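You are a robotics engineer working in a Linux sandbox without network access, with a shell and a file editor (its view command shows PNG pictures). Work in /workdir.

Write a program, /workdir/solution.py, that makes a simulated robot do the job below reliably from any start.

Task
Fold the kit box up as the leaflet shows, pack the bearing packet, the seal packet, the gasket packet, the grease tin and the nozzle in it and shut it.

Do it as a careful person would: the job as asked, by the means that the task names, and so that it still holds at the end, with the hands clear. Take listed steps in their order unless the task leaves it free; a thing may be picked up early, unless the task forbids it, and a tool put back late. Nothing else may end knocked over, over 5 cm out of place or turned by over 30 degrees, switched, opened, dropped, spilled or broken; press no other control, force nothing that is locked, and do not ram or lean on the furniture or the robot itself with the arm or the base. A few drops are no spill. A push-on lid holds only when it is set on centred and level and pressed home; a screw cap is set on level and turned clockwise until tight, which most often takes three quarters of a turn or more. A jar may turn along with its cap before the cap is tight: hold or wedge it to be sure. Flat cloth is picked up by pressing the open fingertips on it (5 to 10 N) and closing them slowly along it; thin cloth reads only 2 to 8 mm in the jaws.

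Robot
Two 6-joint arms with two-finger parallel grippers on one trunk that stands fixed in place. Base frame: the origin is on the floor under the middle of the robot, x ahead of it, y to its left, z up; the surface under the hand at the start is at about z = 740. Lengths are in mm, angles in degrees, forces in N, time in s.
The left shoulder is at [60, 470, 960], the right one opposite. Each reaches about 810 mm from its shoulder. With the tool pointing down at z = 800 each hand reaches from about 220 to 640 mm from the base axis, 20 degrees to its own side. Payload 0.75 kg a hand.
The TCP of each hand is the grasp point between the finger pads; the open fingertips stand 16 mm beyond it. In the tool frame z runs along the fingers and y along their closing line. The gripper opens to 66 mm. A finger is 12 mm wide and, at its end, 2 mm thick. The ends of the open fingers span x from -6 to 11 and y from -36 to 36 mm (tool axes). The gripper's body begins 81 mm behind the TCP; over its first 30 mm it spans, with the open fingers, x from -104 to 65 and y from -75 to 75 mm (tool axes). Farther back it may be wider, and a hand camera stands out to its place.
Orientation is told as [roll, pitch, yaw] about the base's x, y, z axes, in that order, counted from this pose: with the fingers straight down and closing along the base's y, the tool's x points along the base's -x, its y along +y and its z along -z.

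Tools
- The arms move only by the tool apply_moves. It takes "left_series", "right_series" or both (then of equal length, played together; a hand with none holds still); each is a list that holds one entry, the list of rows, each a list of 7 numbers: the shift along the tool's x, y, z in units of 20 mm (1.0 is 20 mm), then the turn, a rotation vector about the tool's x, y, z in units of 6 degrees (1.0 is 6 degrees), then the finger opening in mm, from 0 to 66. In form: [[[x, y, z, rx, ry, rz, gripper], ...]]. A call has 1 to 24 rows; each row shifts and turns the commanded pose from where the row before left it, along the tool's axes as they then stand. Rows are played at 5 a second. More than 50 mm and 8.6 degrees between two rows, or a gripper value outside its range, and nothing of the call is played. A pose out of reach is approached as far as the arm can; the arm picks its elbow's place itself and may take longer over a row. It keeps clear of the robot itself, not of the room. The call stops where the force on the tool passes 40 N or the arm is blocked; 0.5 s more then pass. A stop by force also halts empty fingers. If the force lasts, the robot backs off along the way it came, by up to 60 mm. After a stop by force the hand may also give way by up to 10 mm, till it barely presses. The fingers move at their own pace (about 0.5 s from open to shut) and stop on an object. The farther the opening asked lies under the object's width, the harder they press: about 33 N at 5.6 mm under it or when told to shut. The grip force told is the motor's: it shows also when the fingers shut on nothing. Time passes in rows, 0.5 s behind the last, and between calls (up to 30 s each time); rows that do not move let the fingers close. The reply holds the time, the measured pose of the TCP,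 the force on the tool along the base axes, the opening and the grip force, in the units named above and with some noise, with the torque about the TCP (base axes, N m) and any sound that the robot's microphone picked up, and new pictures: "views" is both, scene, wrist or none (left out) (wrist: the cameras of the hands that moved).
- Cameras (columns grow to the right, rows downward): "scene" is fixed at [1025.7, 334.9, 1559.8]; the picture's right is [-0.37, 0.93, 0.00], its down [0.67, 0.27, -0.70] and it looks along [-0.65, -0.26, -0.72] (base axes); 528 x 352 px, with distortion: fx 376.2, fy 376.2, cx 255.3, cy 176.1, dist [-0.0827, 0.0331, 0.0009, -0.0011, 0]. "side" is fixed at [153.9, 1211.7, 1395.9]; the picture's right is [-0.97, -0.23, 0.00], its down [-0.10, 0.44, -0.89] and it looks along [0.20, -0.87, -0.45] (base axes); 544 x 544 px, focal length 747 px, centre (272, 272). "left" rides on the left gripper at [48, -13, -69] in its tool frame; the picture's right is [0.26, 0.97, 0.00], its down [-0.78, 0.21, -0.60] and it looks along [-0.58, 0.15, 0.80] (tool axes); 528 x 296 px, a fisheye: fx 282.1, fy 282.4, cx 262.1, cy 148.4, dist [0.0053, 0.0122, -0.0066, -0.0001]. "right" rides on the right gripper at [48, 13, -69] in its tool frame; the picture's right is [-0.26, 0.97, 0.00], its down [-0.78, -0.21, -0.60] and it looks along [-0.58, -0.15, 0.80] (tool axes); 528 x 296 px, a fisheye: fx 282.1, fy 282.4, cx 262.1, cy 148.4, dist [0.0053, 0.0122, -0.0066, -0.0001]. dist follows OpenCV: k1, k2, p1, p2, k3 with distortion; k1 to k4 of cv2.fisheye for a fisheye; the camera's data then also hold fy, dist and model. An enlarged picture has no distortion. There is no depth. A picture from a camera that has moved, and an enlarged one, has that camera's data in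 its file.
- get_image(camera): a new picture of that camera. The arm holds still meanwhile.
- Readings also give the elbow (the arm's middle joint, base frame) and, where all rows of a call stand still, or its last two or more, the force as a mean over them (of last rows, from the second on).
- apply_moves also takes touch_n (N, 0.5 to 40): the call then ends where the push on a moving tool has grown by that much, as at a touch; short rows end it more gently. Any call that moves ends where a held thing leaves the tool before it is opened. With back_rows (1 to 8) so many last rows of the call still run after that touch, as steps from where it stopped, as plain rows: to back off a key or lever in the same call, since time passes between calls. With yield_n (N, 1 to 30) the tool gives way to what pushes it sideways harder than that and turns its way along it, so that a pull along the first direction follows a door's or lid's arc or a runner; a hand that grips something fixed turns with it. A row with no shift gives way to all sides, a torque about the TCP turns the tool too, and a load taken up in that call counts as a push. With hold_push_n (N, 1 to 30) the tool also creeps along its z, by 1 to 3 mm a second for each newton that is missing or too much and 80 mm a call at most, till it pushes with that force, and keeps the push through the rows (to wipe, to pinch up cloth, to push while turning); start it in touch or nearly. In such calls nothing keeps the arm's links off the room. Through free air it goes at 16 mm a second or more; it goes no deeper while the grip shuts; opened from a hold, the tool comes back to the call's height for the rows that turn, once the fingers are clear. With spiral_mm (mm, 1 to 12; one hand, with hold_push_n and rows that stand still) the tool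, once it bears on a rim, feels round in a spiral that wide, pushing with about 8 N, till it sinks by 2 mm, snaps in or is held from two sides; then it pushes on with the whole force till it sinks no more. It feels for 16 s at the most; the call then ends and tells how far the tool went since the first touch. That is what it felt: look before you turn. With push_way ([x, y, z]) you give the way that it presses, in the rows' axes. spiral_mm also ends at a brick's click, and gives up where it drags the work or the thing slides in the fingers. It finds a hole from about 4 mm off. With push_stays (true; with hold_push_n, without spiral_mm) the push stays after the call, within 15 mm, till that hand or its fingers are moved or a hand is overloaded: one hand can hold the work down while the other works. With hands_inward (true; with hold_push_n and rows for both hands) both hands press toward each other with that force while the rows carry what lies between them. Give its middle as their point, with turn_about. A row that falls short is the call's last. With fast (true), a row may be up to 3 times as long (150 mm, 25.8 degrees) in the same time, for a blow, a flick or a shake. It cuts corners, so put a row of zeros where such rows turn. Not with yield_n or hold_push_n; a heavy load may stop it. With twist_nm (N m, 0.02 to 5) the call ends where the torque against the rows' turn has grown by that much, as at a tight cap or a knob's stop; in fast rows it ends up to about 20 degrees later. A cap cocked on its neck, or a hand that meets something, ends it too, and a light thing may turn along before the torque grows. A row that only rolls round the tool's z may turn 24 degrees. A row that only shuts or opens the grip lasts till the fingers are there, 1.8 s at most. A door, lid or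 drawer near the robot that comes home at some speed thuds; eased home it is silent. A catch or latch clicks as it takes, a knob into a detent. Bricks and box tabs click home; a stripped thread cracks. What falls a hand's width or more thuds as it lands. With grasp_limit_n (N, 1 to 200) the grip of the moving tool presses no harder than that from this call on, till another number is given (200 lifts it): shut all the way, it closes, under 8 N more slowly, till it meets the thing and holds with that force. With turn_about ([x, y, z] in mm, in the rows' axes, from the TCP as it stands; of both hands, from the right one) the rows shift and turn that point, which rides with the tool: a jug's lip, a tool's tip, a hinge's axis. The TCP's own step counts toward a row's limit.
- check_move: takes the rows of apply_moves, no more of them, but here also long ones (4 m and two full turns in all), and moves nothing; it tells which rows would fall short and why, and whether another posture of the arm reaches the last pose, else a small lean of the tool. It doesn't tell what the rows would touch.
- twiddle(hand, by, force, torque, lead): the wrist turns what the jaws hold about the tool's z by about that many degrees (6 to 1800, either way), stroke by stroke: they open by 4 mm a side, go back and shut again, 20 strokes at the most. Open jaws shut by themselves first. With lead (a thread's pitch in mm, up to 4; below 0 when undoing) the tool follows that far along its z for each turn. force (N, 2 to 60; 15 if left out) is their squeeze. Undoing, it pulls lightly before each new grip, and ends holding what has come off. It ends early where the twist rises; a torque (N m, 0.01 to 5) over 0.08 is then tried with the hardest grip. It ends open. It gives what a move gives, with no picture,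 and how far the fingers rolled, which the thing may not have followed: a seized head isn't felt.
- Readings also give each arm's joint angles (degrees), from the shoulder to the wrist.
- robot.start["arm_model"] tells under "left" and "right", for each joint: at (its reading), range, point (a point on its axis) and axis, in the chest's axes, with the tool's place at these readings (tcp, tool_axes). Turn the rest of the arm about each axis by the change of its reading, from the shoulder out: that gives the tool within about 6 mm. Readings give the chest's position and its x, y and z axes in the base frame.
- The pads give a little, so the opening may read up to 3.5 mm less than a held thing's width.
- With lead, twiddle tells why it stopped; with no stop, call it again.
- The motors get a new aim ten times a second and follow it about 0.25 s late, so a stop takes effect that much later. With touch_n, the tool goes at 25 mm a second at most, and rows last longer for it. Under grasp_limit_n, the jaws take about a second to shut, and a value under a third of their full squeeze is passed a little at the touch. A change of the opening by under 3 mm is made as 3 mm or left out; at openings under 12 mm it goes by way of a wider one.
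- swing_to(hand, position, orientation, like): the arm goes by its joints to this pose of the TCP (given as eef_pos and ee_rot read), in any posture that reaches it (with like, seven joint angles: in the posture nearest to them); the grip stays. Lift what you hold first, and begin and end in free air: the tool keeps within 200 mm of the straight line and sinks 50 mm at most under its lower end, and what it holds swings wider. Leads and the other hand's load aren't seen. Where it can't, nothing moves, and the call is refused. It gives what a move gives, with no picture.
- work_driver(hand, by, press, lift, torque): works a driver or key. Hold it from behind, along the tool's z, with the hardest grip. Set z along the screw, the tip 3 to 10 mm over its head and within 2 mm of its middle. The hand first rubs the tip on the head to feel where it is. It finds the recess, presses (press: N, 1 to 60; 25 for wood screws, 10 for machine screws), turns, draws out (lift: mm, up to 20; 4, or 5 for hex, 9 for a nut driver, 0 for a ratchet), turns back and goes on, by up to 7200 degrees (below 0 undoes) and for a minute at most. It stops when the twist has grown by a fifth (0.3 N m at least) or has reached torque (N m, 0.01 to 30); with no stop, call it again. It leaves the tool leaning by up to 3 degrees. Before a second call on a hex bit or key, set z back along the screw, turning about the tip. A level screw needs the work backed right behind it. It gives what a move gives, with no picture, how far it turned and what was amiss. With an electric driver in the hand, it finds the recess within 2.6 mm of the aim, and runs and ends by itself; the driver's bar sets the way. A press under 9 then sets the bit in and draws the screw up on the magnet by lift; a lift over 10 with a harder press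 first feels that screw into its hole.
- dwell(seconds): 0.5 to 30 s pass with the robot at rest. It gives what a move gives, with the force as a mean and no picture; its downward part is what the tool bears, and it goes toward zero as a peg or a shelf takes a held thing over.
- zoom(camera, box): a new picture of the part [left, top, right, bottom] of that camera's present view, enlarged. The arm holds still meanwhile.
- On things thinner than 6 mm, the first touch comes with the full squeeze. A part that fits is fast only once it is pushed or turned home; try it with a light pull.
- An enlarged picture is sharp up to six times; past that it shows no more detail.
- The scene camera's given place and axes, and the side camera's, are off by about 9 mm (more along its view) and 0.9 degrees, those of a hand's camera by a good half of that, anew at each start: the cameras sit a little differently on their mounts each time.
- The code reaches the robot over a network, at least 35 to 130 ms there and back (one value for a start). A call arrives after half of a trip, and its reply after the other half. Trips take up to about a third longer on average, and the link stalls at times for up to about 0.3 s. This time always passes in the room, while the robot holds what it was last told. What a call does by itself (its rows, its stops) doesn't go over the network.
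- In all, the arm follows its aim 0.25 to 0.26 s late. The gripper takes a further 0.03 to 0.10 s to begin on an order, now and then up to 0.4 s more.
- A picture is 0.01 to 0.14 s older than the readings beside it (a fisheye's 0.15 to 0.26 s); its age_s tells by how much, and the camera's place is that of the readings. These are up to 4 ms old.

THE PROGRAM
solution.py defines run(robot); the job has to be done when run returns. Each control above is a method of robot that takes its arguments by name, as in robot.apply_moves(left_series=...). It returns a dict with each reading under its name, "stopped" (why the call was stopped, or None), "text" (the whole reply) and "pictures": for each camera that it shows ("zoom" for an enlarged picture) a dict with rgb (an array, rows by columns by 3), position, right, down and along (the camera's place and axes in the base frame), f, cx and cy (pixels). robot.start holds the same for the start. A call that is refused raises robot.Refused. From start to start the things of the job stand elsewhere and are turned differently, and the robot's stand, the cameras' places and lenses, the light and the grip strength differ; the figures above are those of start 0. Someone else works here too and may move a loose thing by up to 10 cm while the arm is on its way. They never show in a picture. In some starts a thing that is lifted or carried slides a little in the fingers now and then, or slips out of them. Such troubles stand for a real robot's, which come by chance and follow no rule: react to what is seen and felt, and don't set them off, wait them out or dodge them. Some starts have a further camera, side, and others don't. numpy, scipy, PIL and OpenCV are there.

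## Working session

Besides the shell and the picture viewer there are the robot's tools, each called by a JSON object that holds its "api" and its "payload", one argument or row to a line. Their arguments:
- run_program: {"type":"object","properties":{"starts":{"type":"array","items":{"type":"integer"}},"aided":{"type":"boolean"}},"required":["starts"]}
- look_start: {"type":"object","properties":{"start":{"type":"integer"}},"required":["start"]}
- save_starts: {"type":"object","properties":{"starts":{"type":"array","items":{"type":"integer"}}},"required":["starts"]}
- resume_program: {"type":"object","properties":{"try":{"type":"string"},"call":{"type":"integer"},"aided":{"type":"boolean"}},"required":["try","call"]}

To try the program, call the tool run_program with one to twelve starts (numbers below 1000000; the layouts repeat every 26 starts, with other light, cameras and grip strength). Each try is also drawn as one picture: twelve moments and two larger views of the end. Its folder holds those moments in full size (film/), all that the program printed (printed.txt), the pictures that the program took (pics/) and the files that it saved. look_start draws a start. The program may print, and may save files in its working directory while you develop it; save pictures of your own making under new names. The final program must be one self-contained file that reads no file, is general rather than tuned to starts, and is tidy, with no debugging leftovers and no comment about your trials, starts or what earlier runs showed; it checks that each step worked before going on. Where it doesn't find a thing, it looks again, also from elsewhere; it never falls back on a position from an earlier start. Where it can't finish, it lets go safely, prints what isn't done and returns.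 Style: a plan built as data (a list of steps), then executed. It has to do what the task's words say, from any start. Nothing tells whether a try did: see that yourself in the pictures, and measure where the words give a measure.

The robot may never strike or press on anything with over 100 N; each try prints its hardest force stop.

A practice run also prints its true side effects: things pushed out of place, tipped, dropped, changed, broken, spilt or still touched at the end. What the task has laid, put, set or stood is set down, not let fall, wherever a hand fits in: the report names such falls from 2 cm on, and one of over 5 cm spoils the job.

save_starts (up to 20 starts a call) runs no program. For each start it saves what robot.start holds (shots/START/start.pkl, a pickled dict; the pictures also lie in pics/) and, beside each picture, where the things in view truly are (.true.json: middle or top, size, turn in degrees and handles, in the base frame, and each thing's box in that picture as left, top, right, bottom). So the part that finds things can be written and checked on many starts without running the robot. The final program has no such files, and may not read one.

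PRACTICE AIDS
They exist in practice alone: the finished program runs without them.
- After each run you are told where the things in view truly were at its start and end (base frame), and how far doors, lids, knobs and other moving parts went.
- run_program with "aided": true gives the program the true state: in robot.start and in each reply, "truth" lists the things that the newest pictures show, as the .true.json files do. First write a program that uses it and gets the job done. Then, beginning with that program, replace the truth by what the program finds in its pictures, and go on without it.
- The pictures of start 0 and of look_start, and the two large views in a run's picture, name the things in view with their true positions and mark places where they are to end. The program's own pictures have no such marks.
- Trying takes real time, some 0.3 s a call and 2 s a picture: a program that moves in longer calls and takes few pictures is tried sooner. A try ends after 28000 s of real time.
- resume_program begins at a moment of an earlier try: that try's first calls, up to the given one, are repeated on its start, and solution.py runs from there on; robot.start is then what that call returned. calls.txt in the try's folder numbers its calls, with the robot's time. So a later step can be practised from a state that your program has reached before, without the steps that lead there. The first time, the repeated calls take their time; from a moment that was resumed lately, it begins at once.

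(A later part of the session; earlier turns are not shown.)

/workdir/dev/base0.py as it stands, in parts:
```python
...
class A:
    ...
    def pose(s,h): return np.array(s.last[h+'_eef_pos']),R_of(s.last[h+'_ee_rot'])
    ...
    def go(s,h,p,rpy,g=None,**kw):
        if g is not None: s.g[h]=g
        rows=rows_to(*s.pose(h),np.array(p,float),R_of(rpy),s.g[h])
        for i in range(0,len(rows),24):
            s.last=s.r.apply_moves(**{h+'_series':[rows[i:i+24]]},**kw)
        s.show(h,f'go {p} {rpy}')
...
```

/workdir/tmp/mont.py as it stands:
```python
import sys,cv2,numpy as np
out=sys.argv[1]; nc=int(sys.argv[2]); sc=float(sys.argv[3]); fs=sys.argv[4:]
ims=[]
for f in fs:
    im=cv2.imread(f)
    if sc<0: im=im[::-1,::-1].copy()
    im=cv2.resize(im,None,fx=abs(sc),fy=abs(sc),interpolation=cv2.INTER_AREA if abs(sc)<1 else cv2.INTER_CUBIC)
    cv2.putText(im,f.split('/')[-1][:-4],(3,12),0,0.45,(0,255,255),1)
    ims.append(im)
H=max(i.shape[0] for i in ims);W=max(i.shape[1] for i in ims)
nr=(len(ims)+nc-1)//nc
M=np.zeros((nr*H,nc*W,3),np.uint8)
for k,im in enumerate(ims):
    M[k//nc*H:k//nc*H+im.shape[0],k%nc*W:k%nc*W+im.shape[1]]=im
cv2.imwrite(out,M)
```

```bash
cd /workdir; P=runs/004_start23/pics; python3 tmp/mont.py tmp/m.png 3 -1 $P/016_zoom.png $P/015_zoom.png $P/014_zoom.png $P/013_zoom.png $P/012_zoom.png $P/011_zoom.png $P/010_zoom.png $P/009_zoom.png $P/008_zoom.png $P/007_left.png $P/004_zoom.png $P/032_left.png
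```

```text
(no output)
```

View /workdir/tmp/m.png

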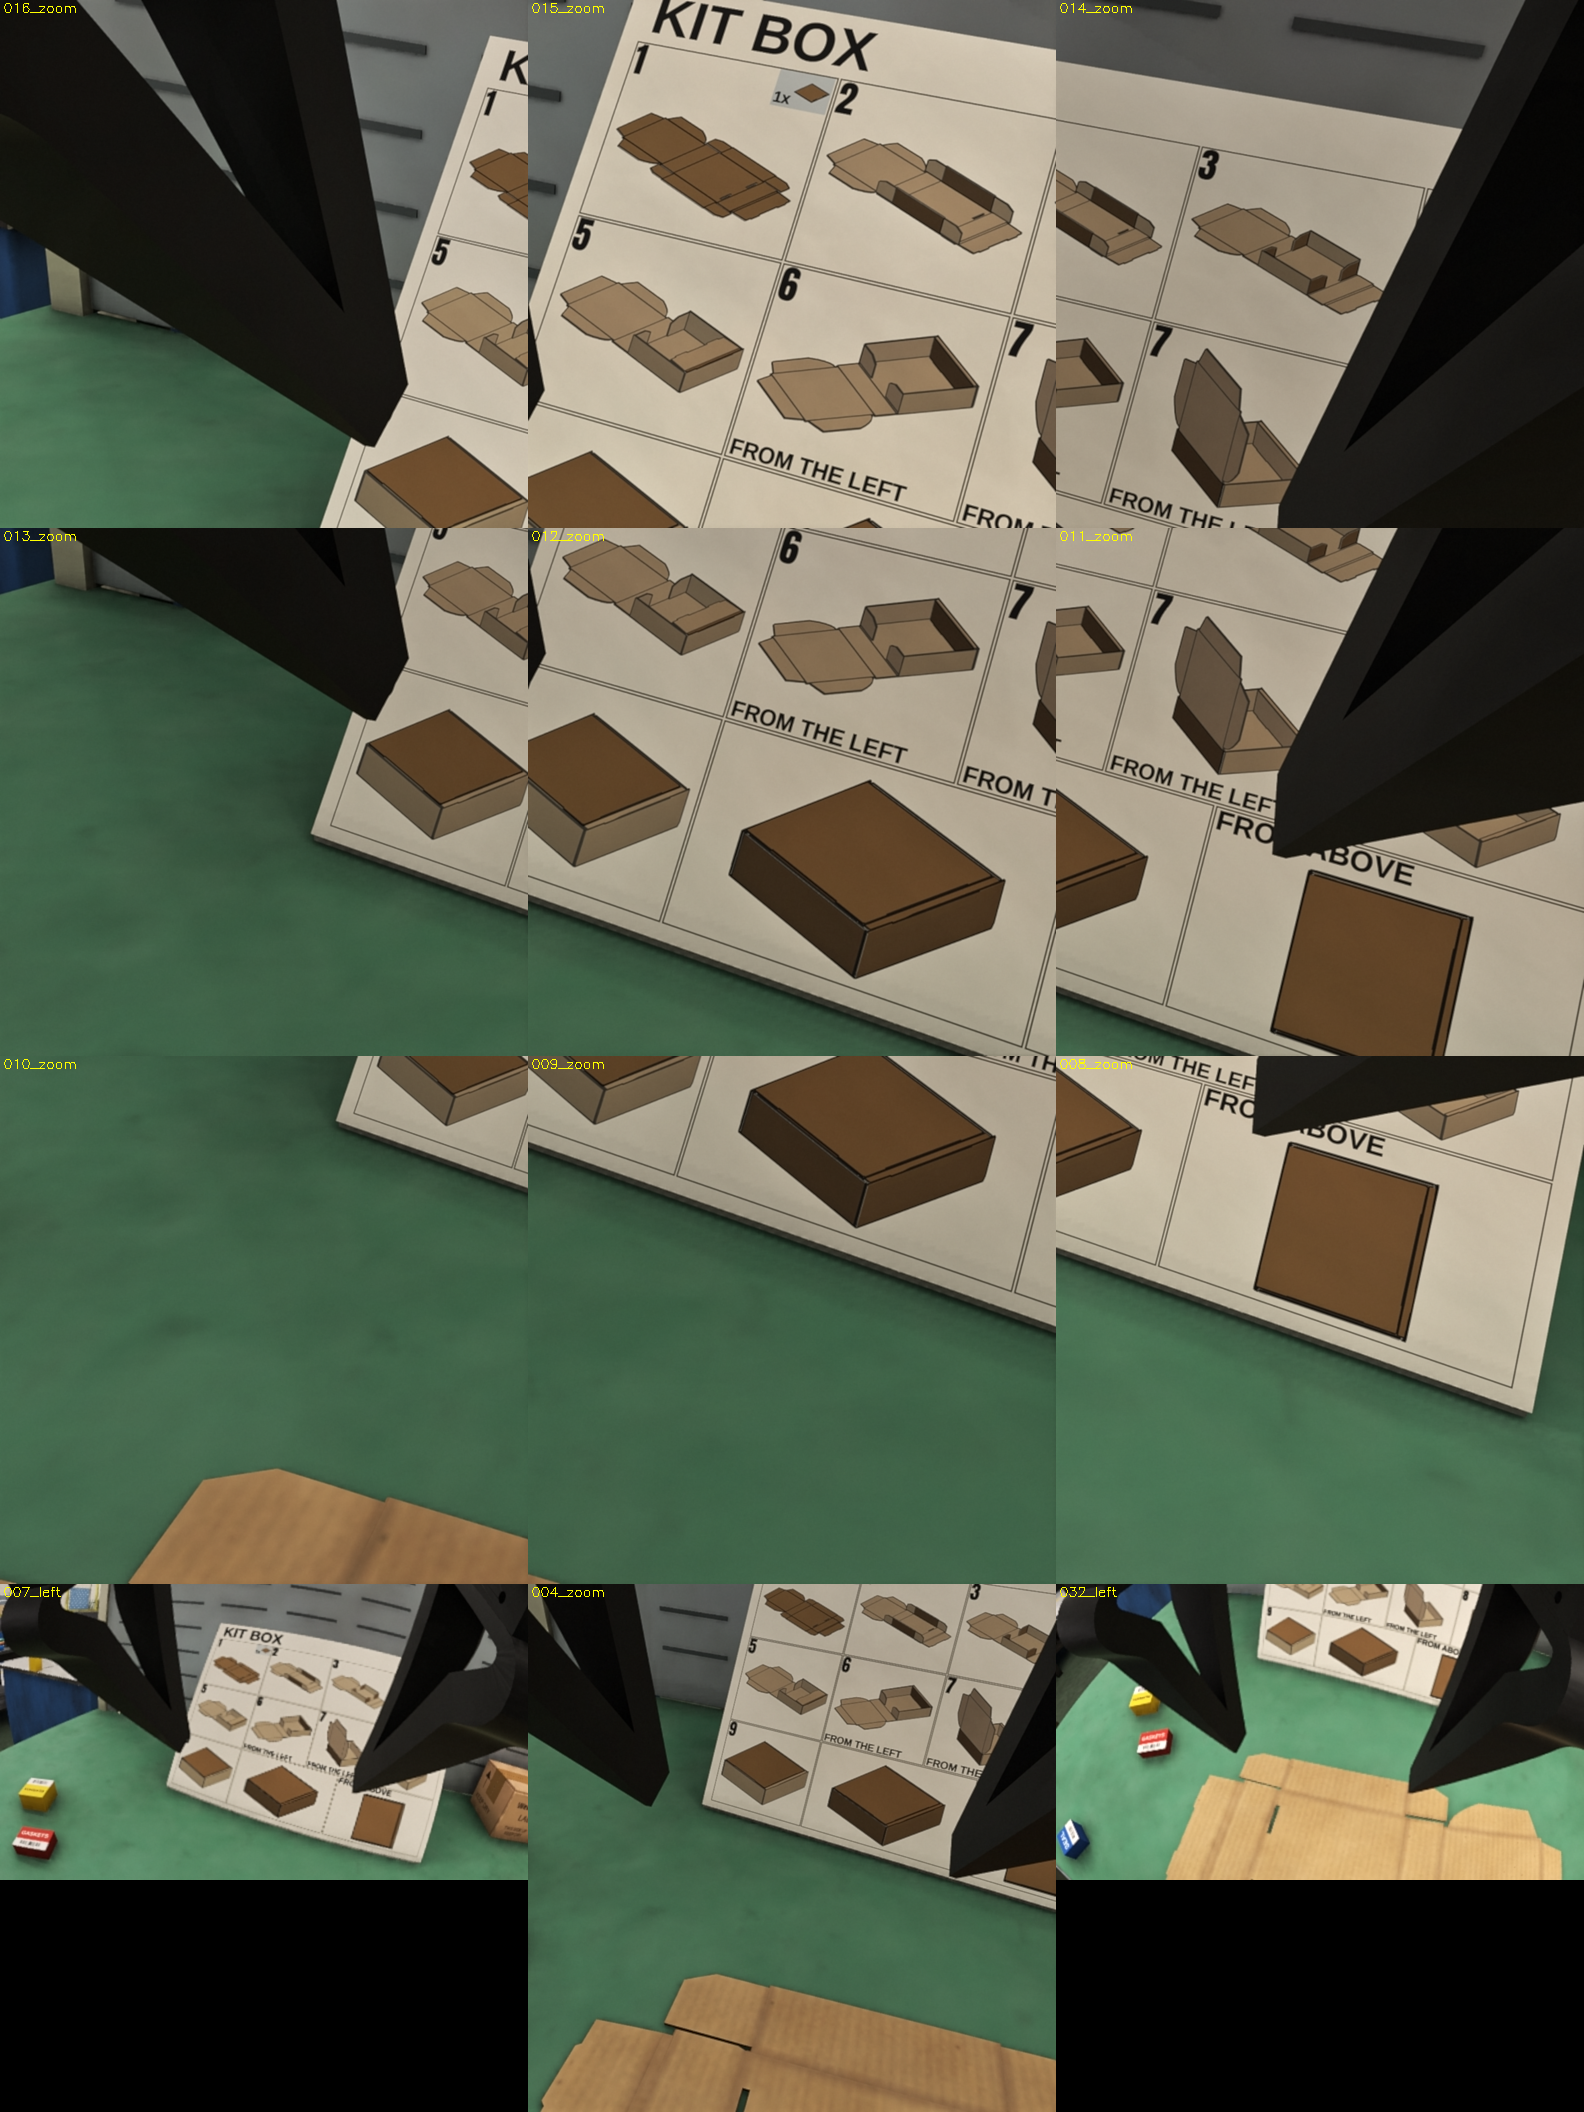

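```bash
cd /workdir
cat dev/base0.py > solution.py; cat >> solution.py <<'E'
def proj(pic,P):
    d=np.atleast_2d(P)-pic['position']
    x,y,z=d@pic['right'],d@pic['down'],d@pic['along']
    return np.c_[pic['cx']+pic['f']*x/z,pic['cy']+pic['f']*y/z]
def run(robot):
    a=A(robot)
    a.go('right',[300,-450,1000],[0,0,0])
    a.go('left',[300,450,1000],[0,0,0])
    sc=robot.start['pictures']['scene']
    th={t['name']:t for t in robot.start['truth']}
    c=np.array(th['kit box']['centre']); an=np.radians(th['kit box']['yaw']+180)
    X=np.array([np.cos(an),np.sin(an),0]);Y=np.array([-np.sin(an),np.cos(an),0])
    for y in (130,0,-130,-260):
        for x in (-70,70):
            u,v=proj(sc,c+x*X+y*Y)[0]
            r=robot.zoom(camera='scene',box=[int(u-44),int(v-29),int(u+44),int(v+29)])
    u,v=proj(sc,c-70*Y)[0]
    robot.zoom(camera='scene',box=[int(u-120),int(v-80),int(u+120),int(v+80)])
    a.go('left',[420,250,900],[0,0,0])
    def snap():
        u,v=proj(sc,a.pose('left')[0]+[0,0,50])[0]
        robot.zoom(camera='scene',box=[int(u-66),int(v-44),int(u+66),int(v+44)])
    a.go('left',[450,250,900],[0,40,0]);snap()
    a.go('left',[450,250,900],[0,40,0],g=0);snap()
    a.go('left',[450,250,900],[0,0,90],g=0);snap()
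    a.go('left',[450,250,900],[-60,0,0],g=66);snap()
    print('x'*3000)
E
```

```text
(no output)
```

{"api": "run_program", "payload": {
  "starts": [13],
  "aided": true
}}

```text
start 13: the program ran to its end; ended at 20 s after 20 calls; force stops 0; side effects: none; picture: runs/005_start13/film.png
truly, at the start (base frame, mm): kit box middle [399.0, 117.0, 741.0], turned -159.0 degrees; bearing packet middle [358.0, 362.0, 754.0], turned 178.0 degrees; kit box inside top [399.0, 115.0, 743.0], turned -159.0 degrees; seal packet middle [492.0, 478.0, 753.0], turned 31.0 degrees; gasket packet middle [659.0, 321.0, 749.0], turned -19.0 degrees; grease tin middle [343.0, -266.0, 751.0], turned 7.0 degrees; nozzle middle [409.0, -373.0, 755.0], turned -114.0 degrees; kit box left front ear middle [464.0, 256.0, 741.0], turned to -0.0 degrees (shut 90.0, open 0.0); kit box inner wall middle [343.0, 265.0, 741.0], turned to 0.0 degrees (shut 90.0, open 0.0); kit box wall top middle [352.0, 240.0, 741.0], turned to -0.0 degrees (shut 90.0, open 0.0); kit box front wall middle [361.0, 215.0, 741.0], turned to -0.0 degrees (shut 90.0, open 0.0); kit box left side middle [502.0, 155.0, 741.0], turned to 0.0 degrees (shut 90.0, open 0.0); kit box right back ear middle [332.0, -20.0, 741.0], turned to 0.0 degrees (shut 90.0, open 0.0); kit box right lid wing middle [378.0, -114.0, 741.0], turned to 0.0 degrees (shut 90.0, open 0.0); kit box right side middle [295.0, 78.0, 741.0], turned to 0.0 degrees (shut 90.0, open 0.0); kit box right front ear middle [258.0, 179.0, 741.0], turned to -0.0 degrees (shut 90.0, open 0.0)
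truly, at the end (base frame, mm): kit box middle [399.0, 117.0, 741.0], turned -159.0 degrees; bearing packet middle [358.0, 362.0, 754.0], turned 178.0 degrees; kit box inside top [399.0, 115.0, 743.0], turned -159.0 degrees; seal packet middle [492.0, 478.0, 753.0], turned 31.0 degrees; gasket packet middle [659.0, 321.0, 749.0], turned -19.0 degrees; grease tin middle [343.0, -266.0, 751.0], turned 7.0 degrees; nozzle middle [409.0, -373.0, 755.0], turned -114.0 degrees; kit box left front ear middle [464.0, 256.0, 741.0], turned to -0.0 degrees (shut 90.0, open 0.0); kit box front wall middle [361.0, 215.0, 741.0], turned to -0.0 degrees (shut 90.0, open 0.0); kit box wall top middle [352.0, 240.0, 741.0], turned to -0.0 degrees (shut 90.0, open 0.0); kit box inner wall middle [343.0, 265.0, 741.0], turned to 0.0 degrees (shut 90.0, open 0.0); kit box left side middle [502.0, 155.0, 741.0], turned to 0.0 degrees (shut 90.0, open 0.0); kit box right front ear middle [258.0, 179.0, 741.0], turned to -0.0 degrees (shut 90.0, open 0.0); kit box left back ear middle [538.0, 57.0, 741.0], turned to 0.0 degrees (shut 90.0, open 0.0); kit box right side middle [295.0, 78.0, 741.0], turned to 0.0 degrees (shut 90.0, open 0.0); kit box back wall middle [436.0, 18.0, 741.0], turned to -0.0 degrees (shut 90.0, open 0.0)
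truly, parts that move: kit box left front ear turns from 90 (shut) to 0 (open) degrees: -0 at the start, -0 to -0 on the way, -0 at the end; kit box inner wall turns from 90 (shut) to 0 (open) degrees: 0 at the start, 0 to 0 on the way, 0 at the end; kit box wall top turns from 90 (shut) to 0 (open) degrees: -0 at the start, -0 to -0 on the way, -0 at the end; kit box front wall turns from 90 (shut) to 0 (open) degrees: -0 at the start, -0 to -0 on the way, -0 at the end; kit box left side turns from 90 (shut) to 0 (open) degrees: 0 at the start, 0 to 0 on the way, 0 at the end; kit box right back ear turns from 90 (shut) to 0 (open) degrees: 0 at the start, 0 to 0 on the way, 0 at the end; kit box right lid wing turns from 90 (shut) to 0 (open) degrees: 0 at the start, 0 to 0 on the way, 0 at the end; kit box right side turns from 90 (shut) to 0 (open) degrees: 0 at the start, 0 to 0 on the way, 0 at the end
xxxxxxxxxxxxxxxxxxxxxxxxxxxxxxxxxxxxxxxxxxxxxxxxxxxxxxxxxxxxxxxxxxxxxxxxxxxxxxxxxxxxxxxxxxxxxxxxxxxxxxxxxxxxxxxxxxxxxxxxxxxxxxxxxxxxxxxxxxxxxxxxxxxxxxxxxxxxxxxxxxxxxxxxxxxxxxxxxxxxxxxxxxxxxxxxxxxxxxxxxxxxxxxxxxxxxxxxxxxxxxxxxxxxxxxxxxxxxxxxxxxxxxxxxxxxxxxxxxxxxxxxxxxxxxxxxxxxxxxxxxxxxxxxxxxxxxxxxxxxxxxxxxxxxxxxxxxxxxxxxxxxxxxxxxxxxxxxxxxxxxxxxxxxxxxxxxxxxxxxxxxxxxxxxxxxxxxxxxxxxxxxxxxxxxxxxxxxxxxxxxxxxxxxxxxxxxxxxxxxxxxxxxxxxxxxxxxxxxxxxxxxxxxxxxxxxxxxxxxxxxxxxxxxxxxxxxxxxxxxxxxxxxxxxxxxxxxxxxxxxxxxxxxxxxxxxxxxxxxxxxxxxxxxxxxxxxxxxxxxxxxxxxxxxxxxxxxxxxxxxxxxxxxxxxxxxxxxxxxxxxxxxxxxxxxxxxxxxxxxxxxxxxxxxxxxxxxxxxxxxxxxxxxxxxxxxxxxxxxxxxxxxxxxxxxxxxxxxxxxxxxxxxxxxxxxxxxxxxxxxxxxxxxxxxxxxxxxxxxxxxxxxxxxxxxxxxxxxxxxxxxxxxxxxxxxxxxxxxxxxxxxxxxxxxxxxxxxxxxxxxxxxxxxxxxxxxxxxxxxxxxxxxxxxxxxxxxxxxxxxxxxxxxxxxxxxxxxxxxxxxxxxxxxxxxxxxxxxxxxxxxxxxxxxxxxxxxxxxxxxxxxxxxxxxxxxxxxxxxxxxxxxxxxxxxxxxxxxxxxxxxxxxxxxxxxxxxxxxxxxxxxxxxxxxxxxxxxxxxxxxxxxxxxxxxxxxxxxxxxxxxxxxxxxxxxxxxxxxxxxxxxxxxxxxxxxxxxxxxxxxxxxxxxxxxxxxxxxxxxxxxxxxxxxxxxxxxxxxxxxxxxxxxxxxxxxxxxxxxxxxxxxxxxxxxxxxxxxxxxxxxxxxxxxxxxxxxxxxxxxxxxxxxxxxxxxxxxxxxxxxxxxxxxxxxxxxxxxxxxxxxxxxxxxxxxxxxxxxxxxxxxxxxxxxxxxxxxxxxxxxxxxxxxxxxxxxxxxxxxxxxxxxxxxxxxxxxxxxxxxxxxxxxxxxxxxxxxxxxxxxxxxxxxxxxxxxxxxxxxxxxxxxxxxxxxxxxxxxxxxxxxxxxxxxxxxxxxxxxxxxxxxxxxxxxxxxxxxxxxxxxxxxxxxxxxxxxxxxxxxxxxxxxxxxxxxxxxxxxxxxxxxxxxxxxxxxxxxxxxxxxxxxxxxxxxxxxxxxxxxxxxxxxxxxxxxxxxxxxxxxxxxxxxxxxxxxxxxxxxxxxxxxxxxxxxxxxxxxxxxxxxxxxxxxxxxxxx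xxxxxxxxxxxxxxxxxxxxxxxxxxxxxxxxxxxxxxxxxxxxxxxxxxxxxxxxxxxxxxxxxxxxxxxxxxxxxxxxxxxxxxxxxxxxxxxxxxxxxxxxxxxxxxxxxxxxxxxxxxxxxxxxxxxxxxxxxxxxxxxxxxxxxxxxxxxxxxxxxxxxxxxxxxxxxxxxxxxxxxxxxxxxxxxxxxxxxxxxxxxxxxxxxxxxxxxxxxxxxxxxxxxxxxxxxxxxxxxxxxxxxxxxxxxxxxxxxxxxxxxxxxxxxxxxxxxxxxxxxxxxxxxxxxxxxxxxxxxxxxxxxxxxxxxxxxxxxxxxxxxxxxxxxxxxxxxxxxxxxxxxxxxxxxxxxxxxxxxxxxxxxxxxxxxxxxxxxxxxxxxxxxxxxxxxxxxxxxxxxxxxxxxxxxxxxxxxxxxxxxxxxxxxxxxxxxxxxxxxxxxxxxxxxxxxxxxxxxxxxxxxxxxxxxxxxxxxxxxxxxxxxxxxxxxxxxxxxxxxxxxxxxxxxxxxxxxxxxxxxxxxxxxxxxxxxxxxxxxxxxxxxxxxxxxxxxxxxxxxxxxxxxxxxxxxxxxxxxxxxxxxxxxxxxxxxxxxxxxxxxxxxxxxxxxxxxxxxxxxxxxxxxxxxxxxxxxxxxxxxxxxxxxxxxxxxxxxxxxxxxxxxxxxxxxxxxxxxxxxxxxxxxxxxxxxxxxxxxxxxxxxxxxxxxxxxxxxxxxxxxxxxxxxxxxxxxxxxxxxxxxxxxxxxxxxxxxxxxxxxxxxxxxxxxxxxxxxxxxxxxxxxxxxxxxxxxxxxxxxxxxxxxxxxxxxxxxxxxxxxxxxxxxxxxxxxxxxxxxxxxxxxxxxxxxxxxxxxxxxxxxxxxxxxxxxxxxxxxxxxxxxxxxxxxxxxxxxxxxxxxxxxxxxxxxxxxxxxxxxxxxxxxxxxxxxxxxxxxxxxxxxxxxxxxxxxxxxxxxxxxxxxxxxxxxxxxxxxxxxxxxxxxxxxxxxxxxxxxxxxxxxxxxxxxxxxxxxxxxxxxx
```

```bash
cd /workdir; ls runs/005_start13/pics/*.png | tr '\n' ' '; cat > tmp/rect.py <<'E'
import json,cv2,numpy as np,glob
from scipy.optimize import least_squares
fs=sorted(glob.glob('runs/005_start13/pics/*zoom.png'))
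c=np.array([399,117,743.]);an=np.radians(20.7)
X=np.array([np.cos(an),np.sin(an),0]);Y=np.array([-np.sin(an),np.cos(an),0])
S=3
ys,xs=np.meshgrid(np.arange(-360,230,1/S),np.arange(-170,170,1/S))
P=c+xs[...,None]*X+ys[...,None]*Y
out=np.zeros(xs.shape+(3,));W=np.zeros(xs.shape)
for f in fs[:8]:
    j=json.load(open(f[:-3]+'json'));im=cv2.imread(f)
    d=P-j['position'];z=d@j['along']
    u=j['cx']+j['f']*(d@j['right'])/z;v=j['cy']+j['f']*(d@j['down'])/z
    w=np.clip(np.minimum(np.minimum(u,im.shape[1]-1-u),np.minimum(v,im.shape[0]-1-v)),0,None)**2
    out+=w[...,None]*cv2.remap(im,u.astype('f4'),v.astype('f4'),cv2.INTER_CUBIC);W+=w
out=(out/np.maximum(W,1e-6)[...,None]).astype('u1')
cv2.imwrite('tmp/rect.png',out)
E
python3 tmp/rect.py; python3 tmp/mont.py tmp/m.png 2 1.2 $(ls runs/005_start13/pics/*zoom.png | tail -4)
```

```text
runs/005_start13/pics/000_left.png runs/005_start13/pics/000_right.png runs/005_start13/pics/000_scene.png runs/005_start13/pics/000_side.png runs/005_start13/pics/004_zoom.png runs/005_start13/pics/005_zoom.png runs/005_start13/pics/006_zoom.png runs/005_start13/pics/007_zoom.png runs/005_start13/pics/008_zoom.png runs/005_start13/pics/009_zoom.png runs/005_start13/pics/010_zoom.png runs/005_start13/pics/011_zoom.png runs/005_start13/pics/012_zoom.png runs/005_start13/pics/016_zoom.png runs/005_start13/pics/018_zoom.png runs/005_start13/pics/020_zoom.png runs/005_start13/pics/023_zoom.png 
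```

View /workdir/tmp/rect.png

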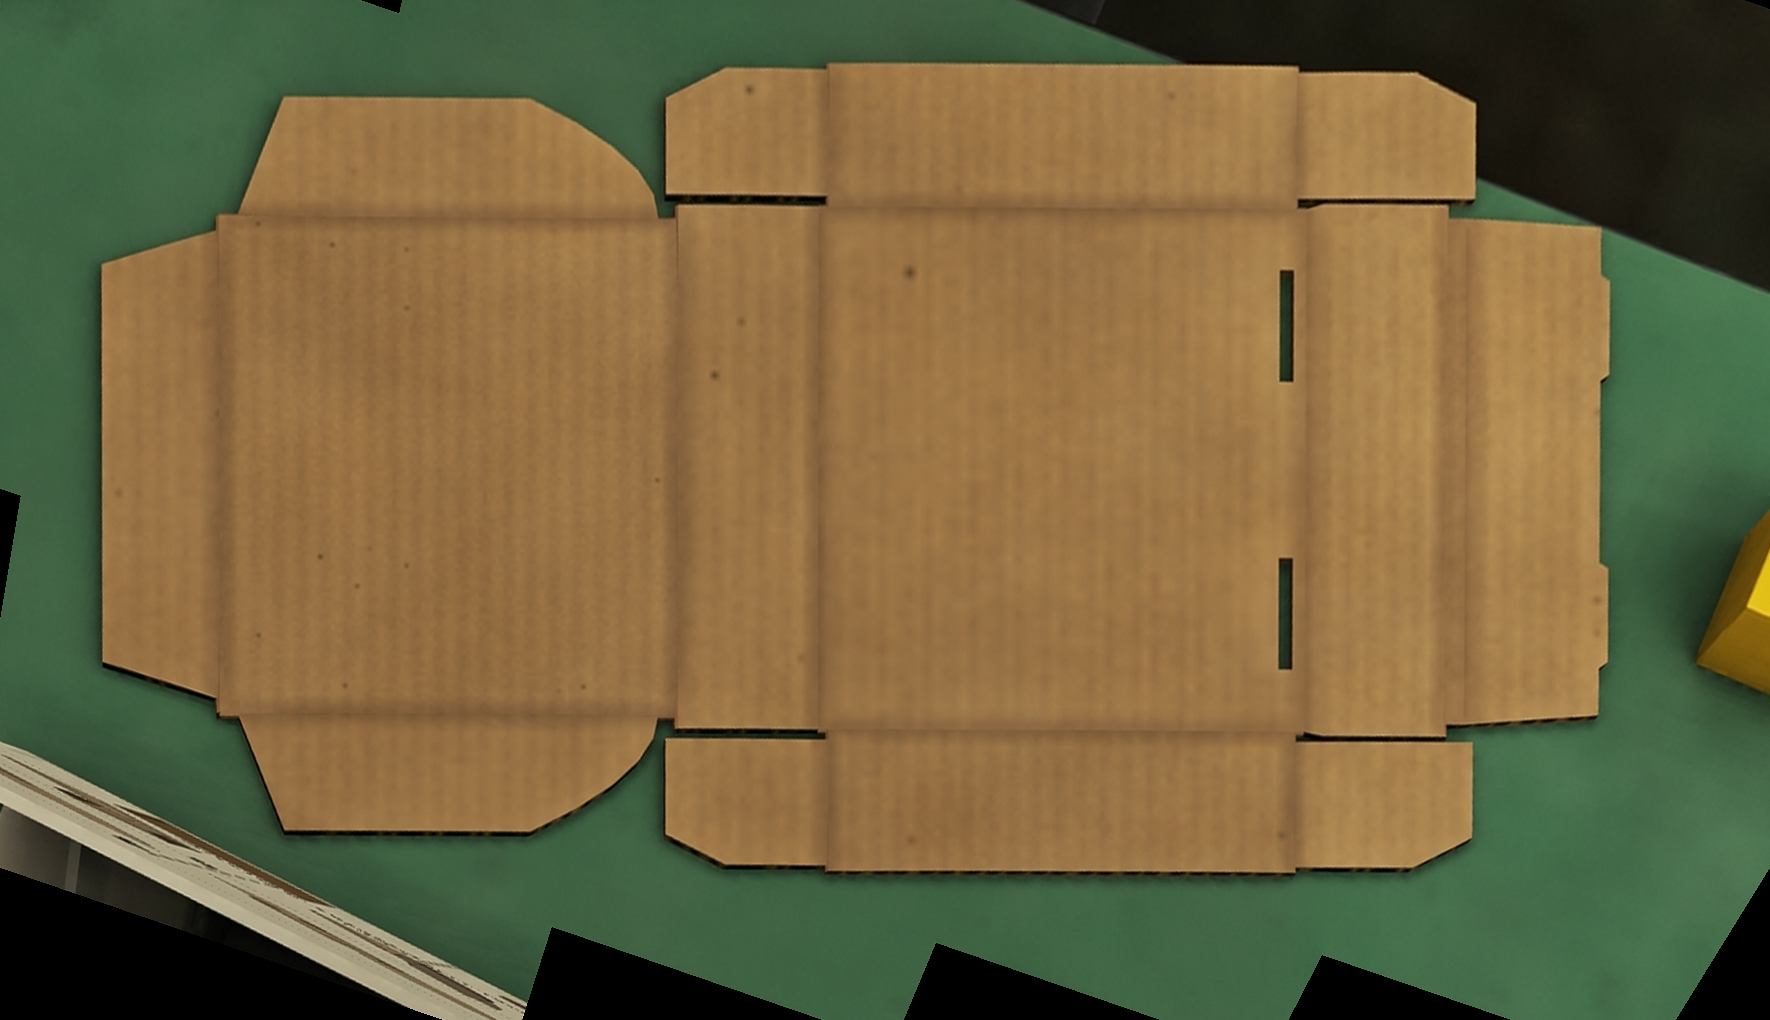

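View /workdir/tmp/m.png

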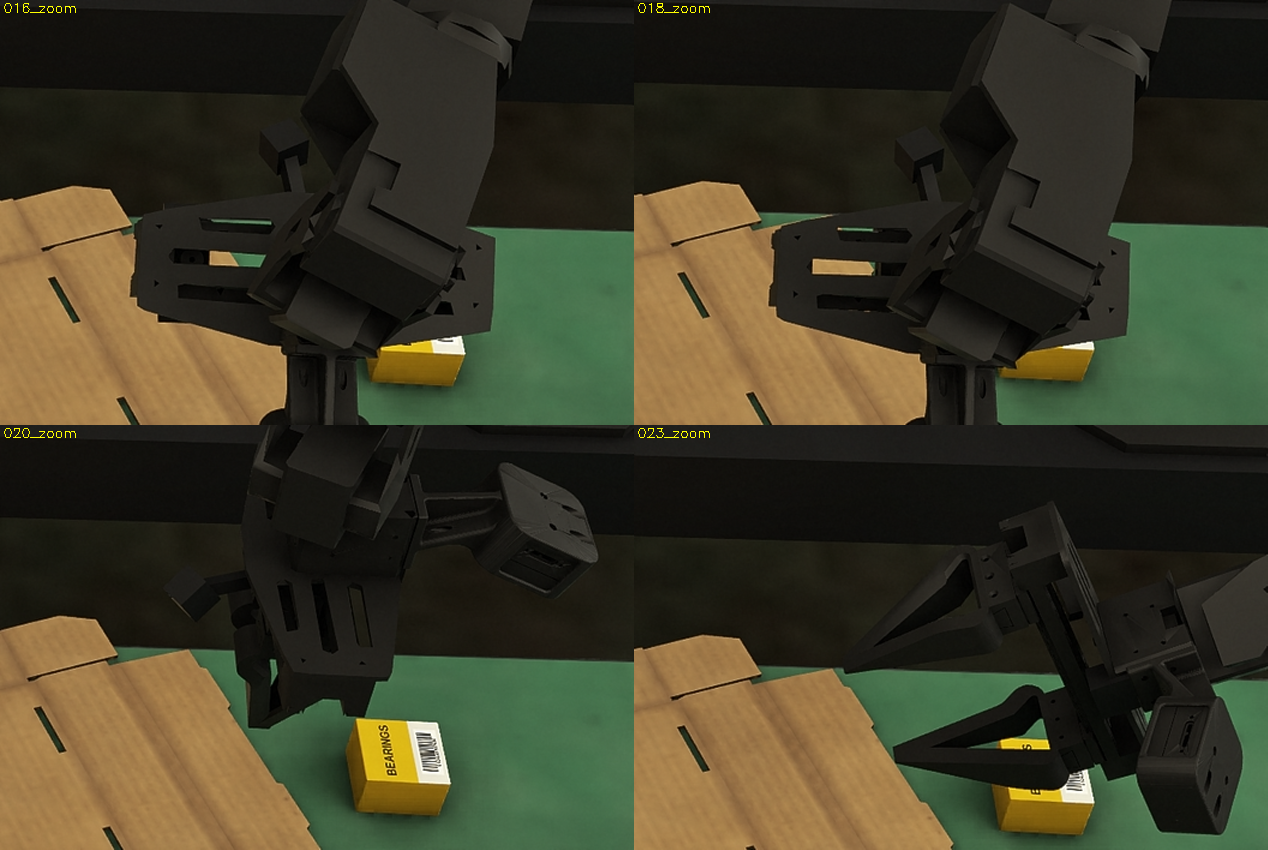

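```bash
cd /workdir; cat > tmp/top.py <<'E'
import json,pickle,glob,numpy as np,cv2
def proj(pic,P):
    d=P-pic['position'];z=d@pic['along'];x=d@pic['right']/z;y=d@pic['down']/z
    if pic.get('model')=='radial':
        k1,k2,p1,p2,k3=pic['dist'];r=np.minimum(x*x+y*y,2);s=1+k1*r+k2*r*r
        x,y=x*s+2*p1*x*y+p2*(r+2*x*x),y*s+p1*(r+2*y*y)+2*p2*x*y
    return pic['cx']+pic['f']*x,pic['cy']+pic.get('fy',pic['f'])*y
ims=[]
for s in range(26):
    d=pickle.load(open(f'shots/{s}/start.pkl','rb'));pic=d['pictures']['scene']
    ys,xs=np.meshgrid(np.arange(600,-600,-3.),np.arange(850,130,-3.))
    u,v=proj(pic,np.dstack([xs,ys,xs*0+741]))
    im=cv2.remap(pic['rgb'],u.astype('f4'),v.astype('f4'),cv2.INTER_LINEAR)
    for x in range(200,900,100): cv2.line(im,(0,(850-x)//3),(8,(850-x)//3),(255,255,0),1)
    cv2.drawMarker(im,(200,(850-400)//3),(255,0,0),0,10)
    for sy in (470,-470): cv2.circle(im,((600-sy)//3,(850-60)//3),200,(0,200,255),1)
    cv2.putText(im,str(s),(10,20),0,.7,(255,0,0),2)
    ims.append(im)
ims+= [ims[0]*0]*2
cv2.imwrite('tmp/m.png',np.vstack([np.hstack(ims[i*4:i*4+4]) for i in range(7)])[...,::-1])
E
python3 tmp/top.py
```

```text
(no output)
```

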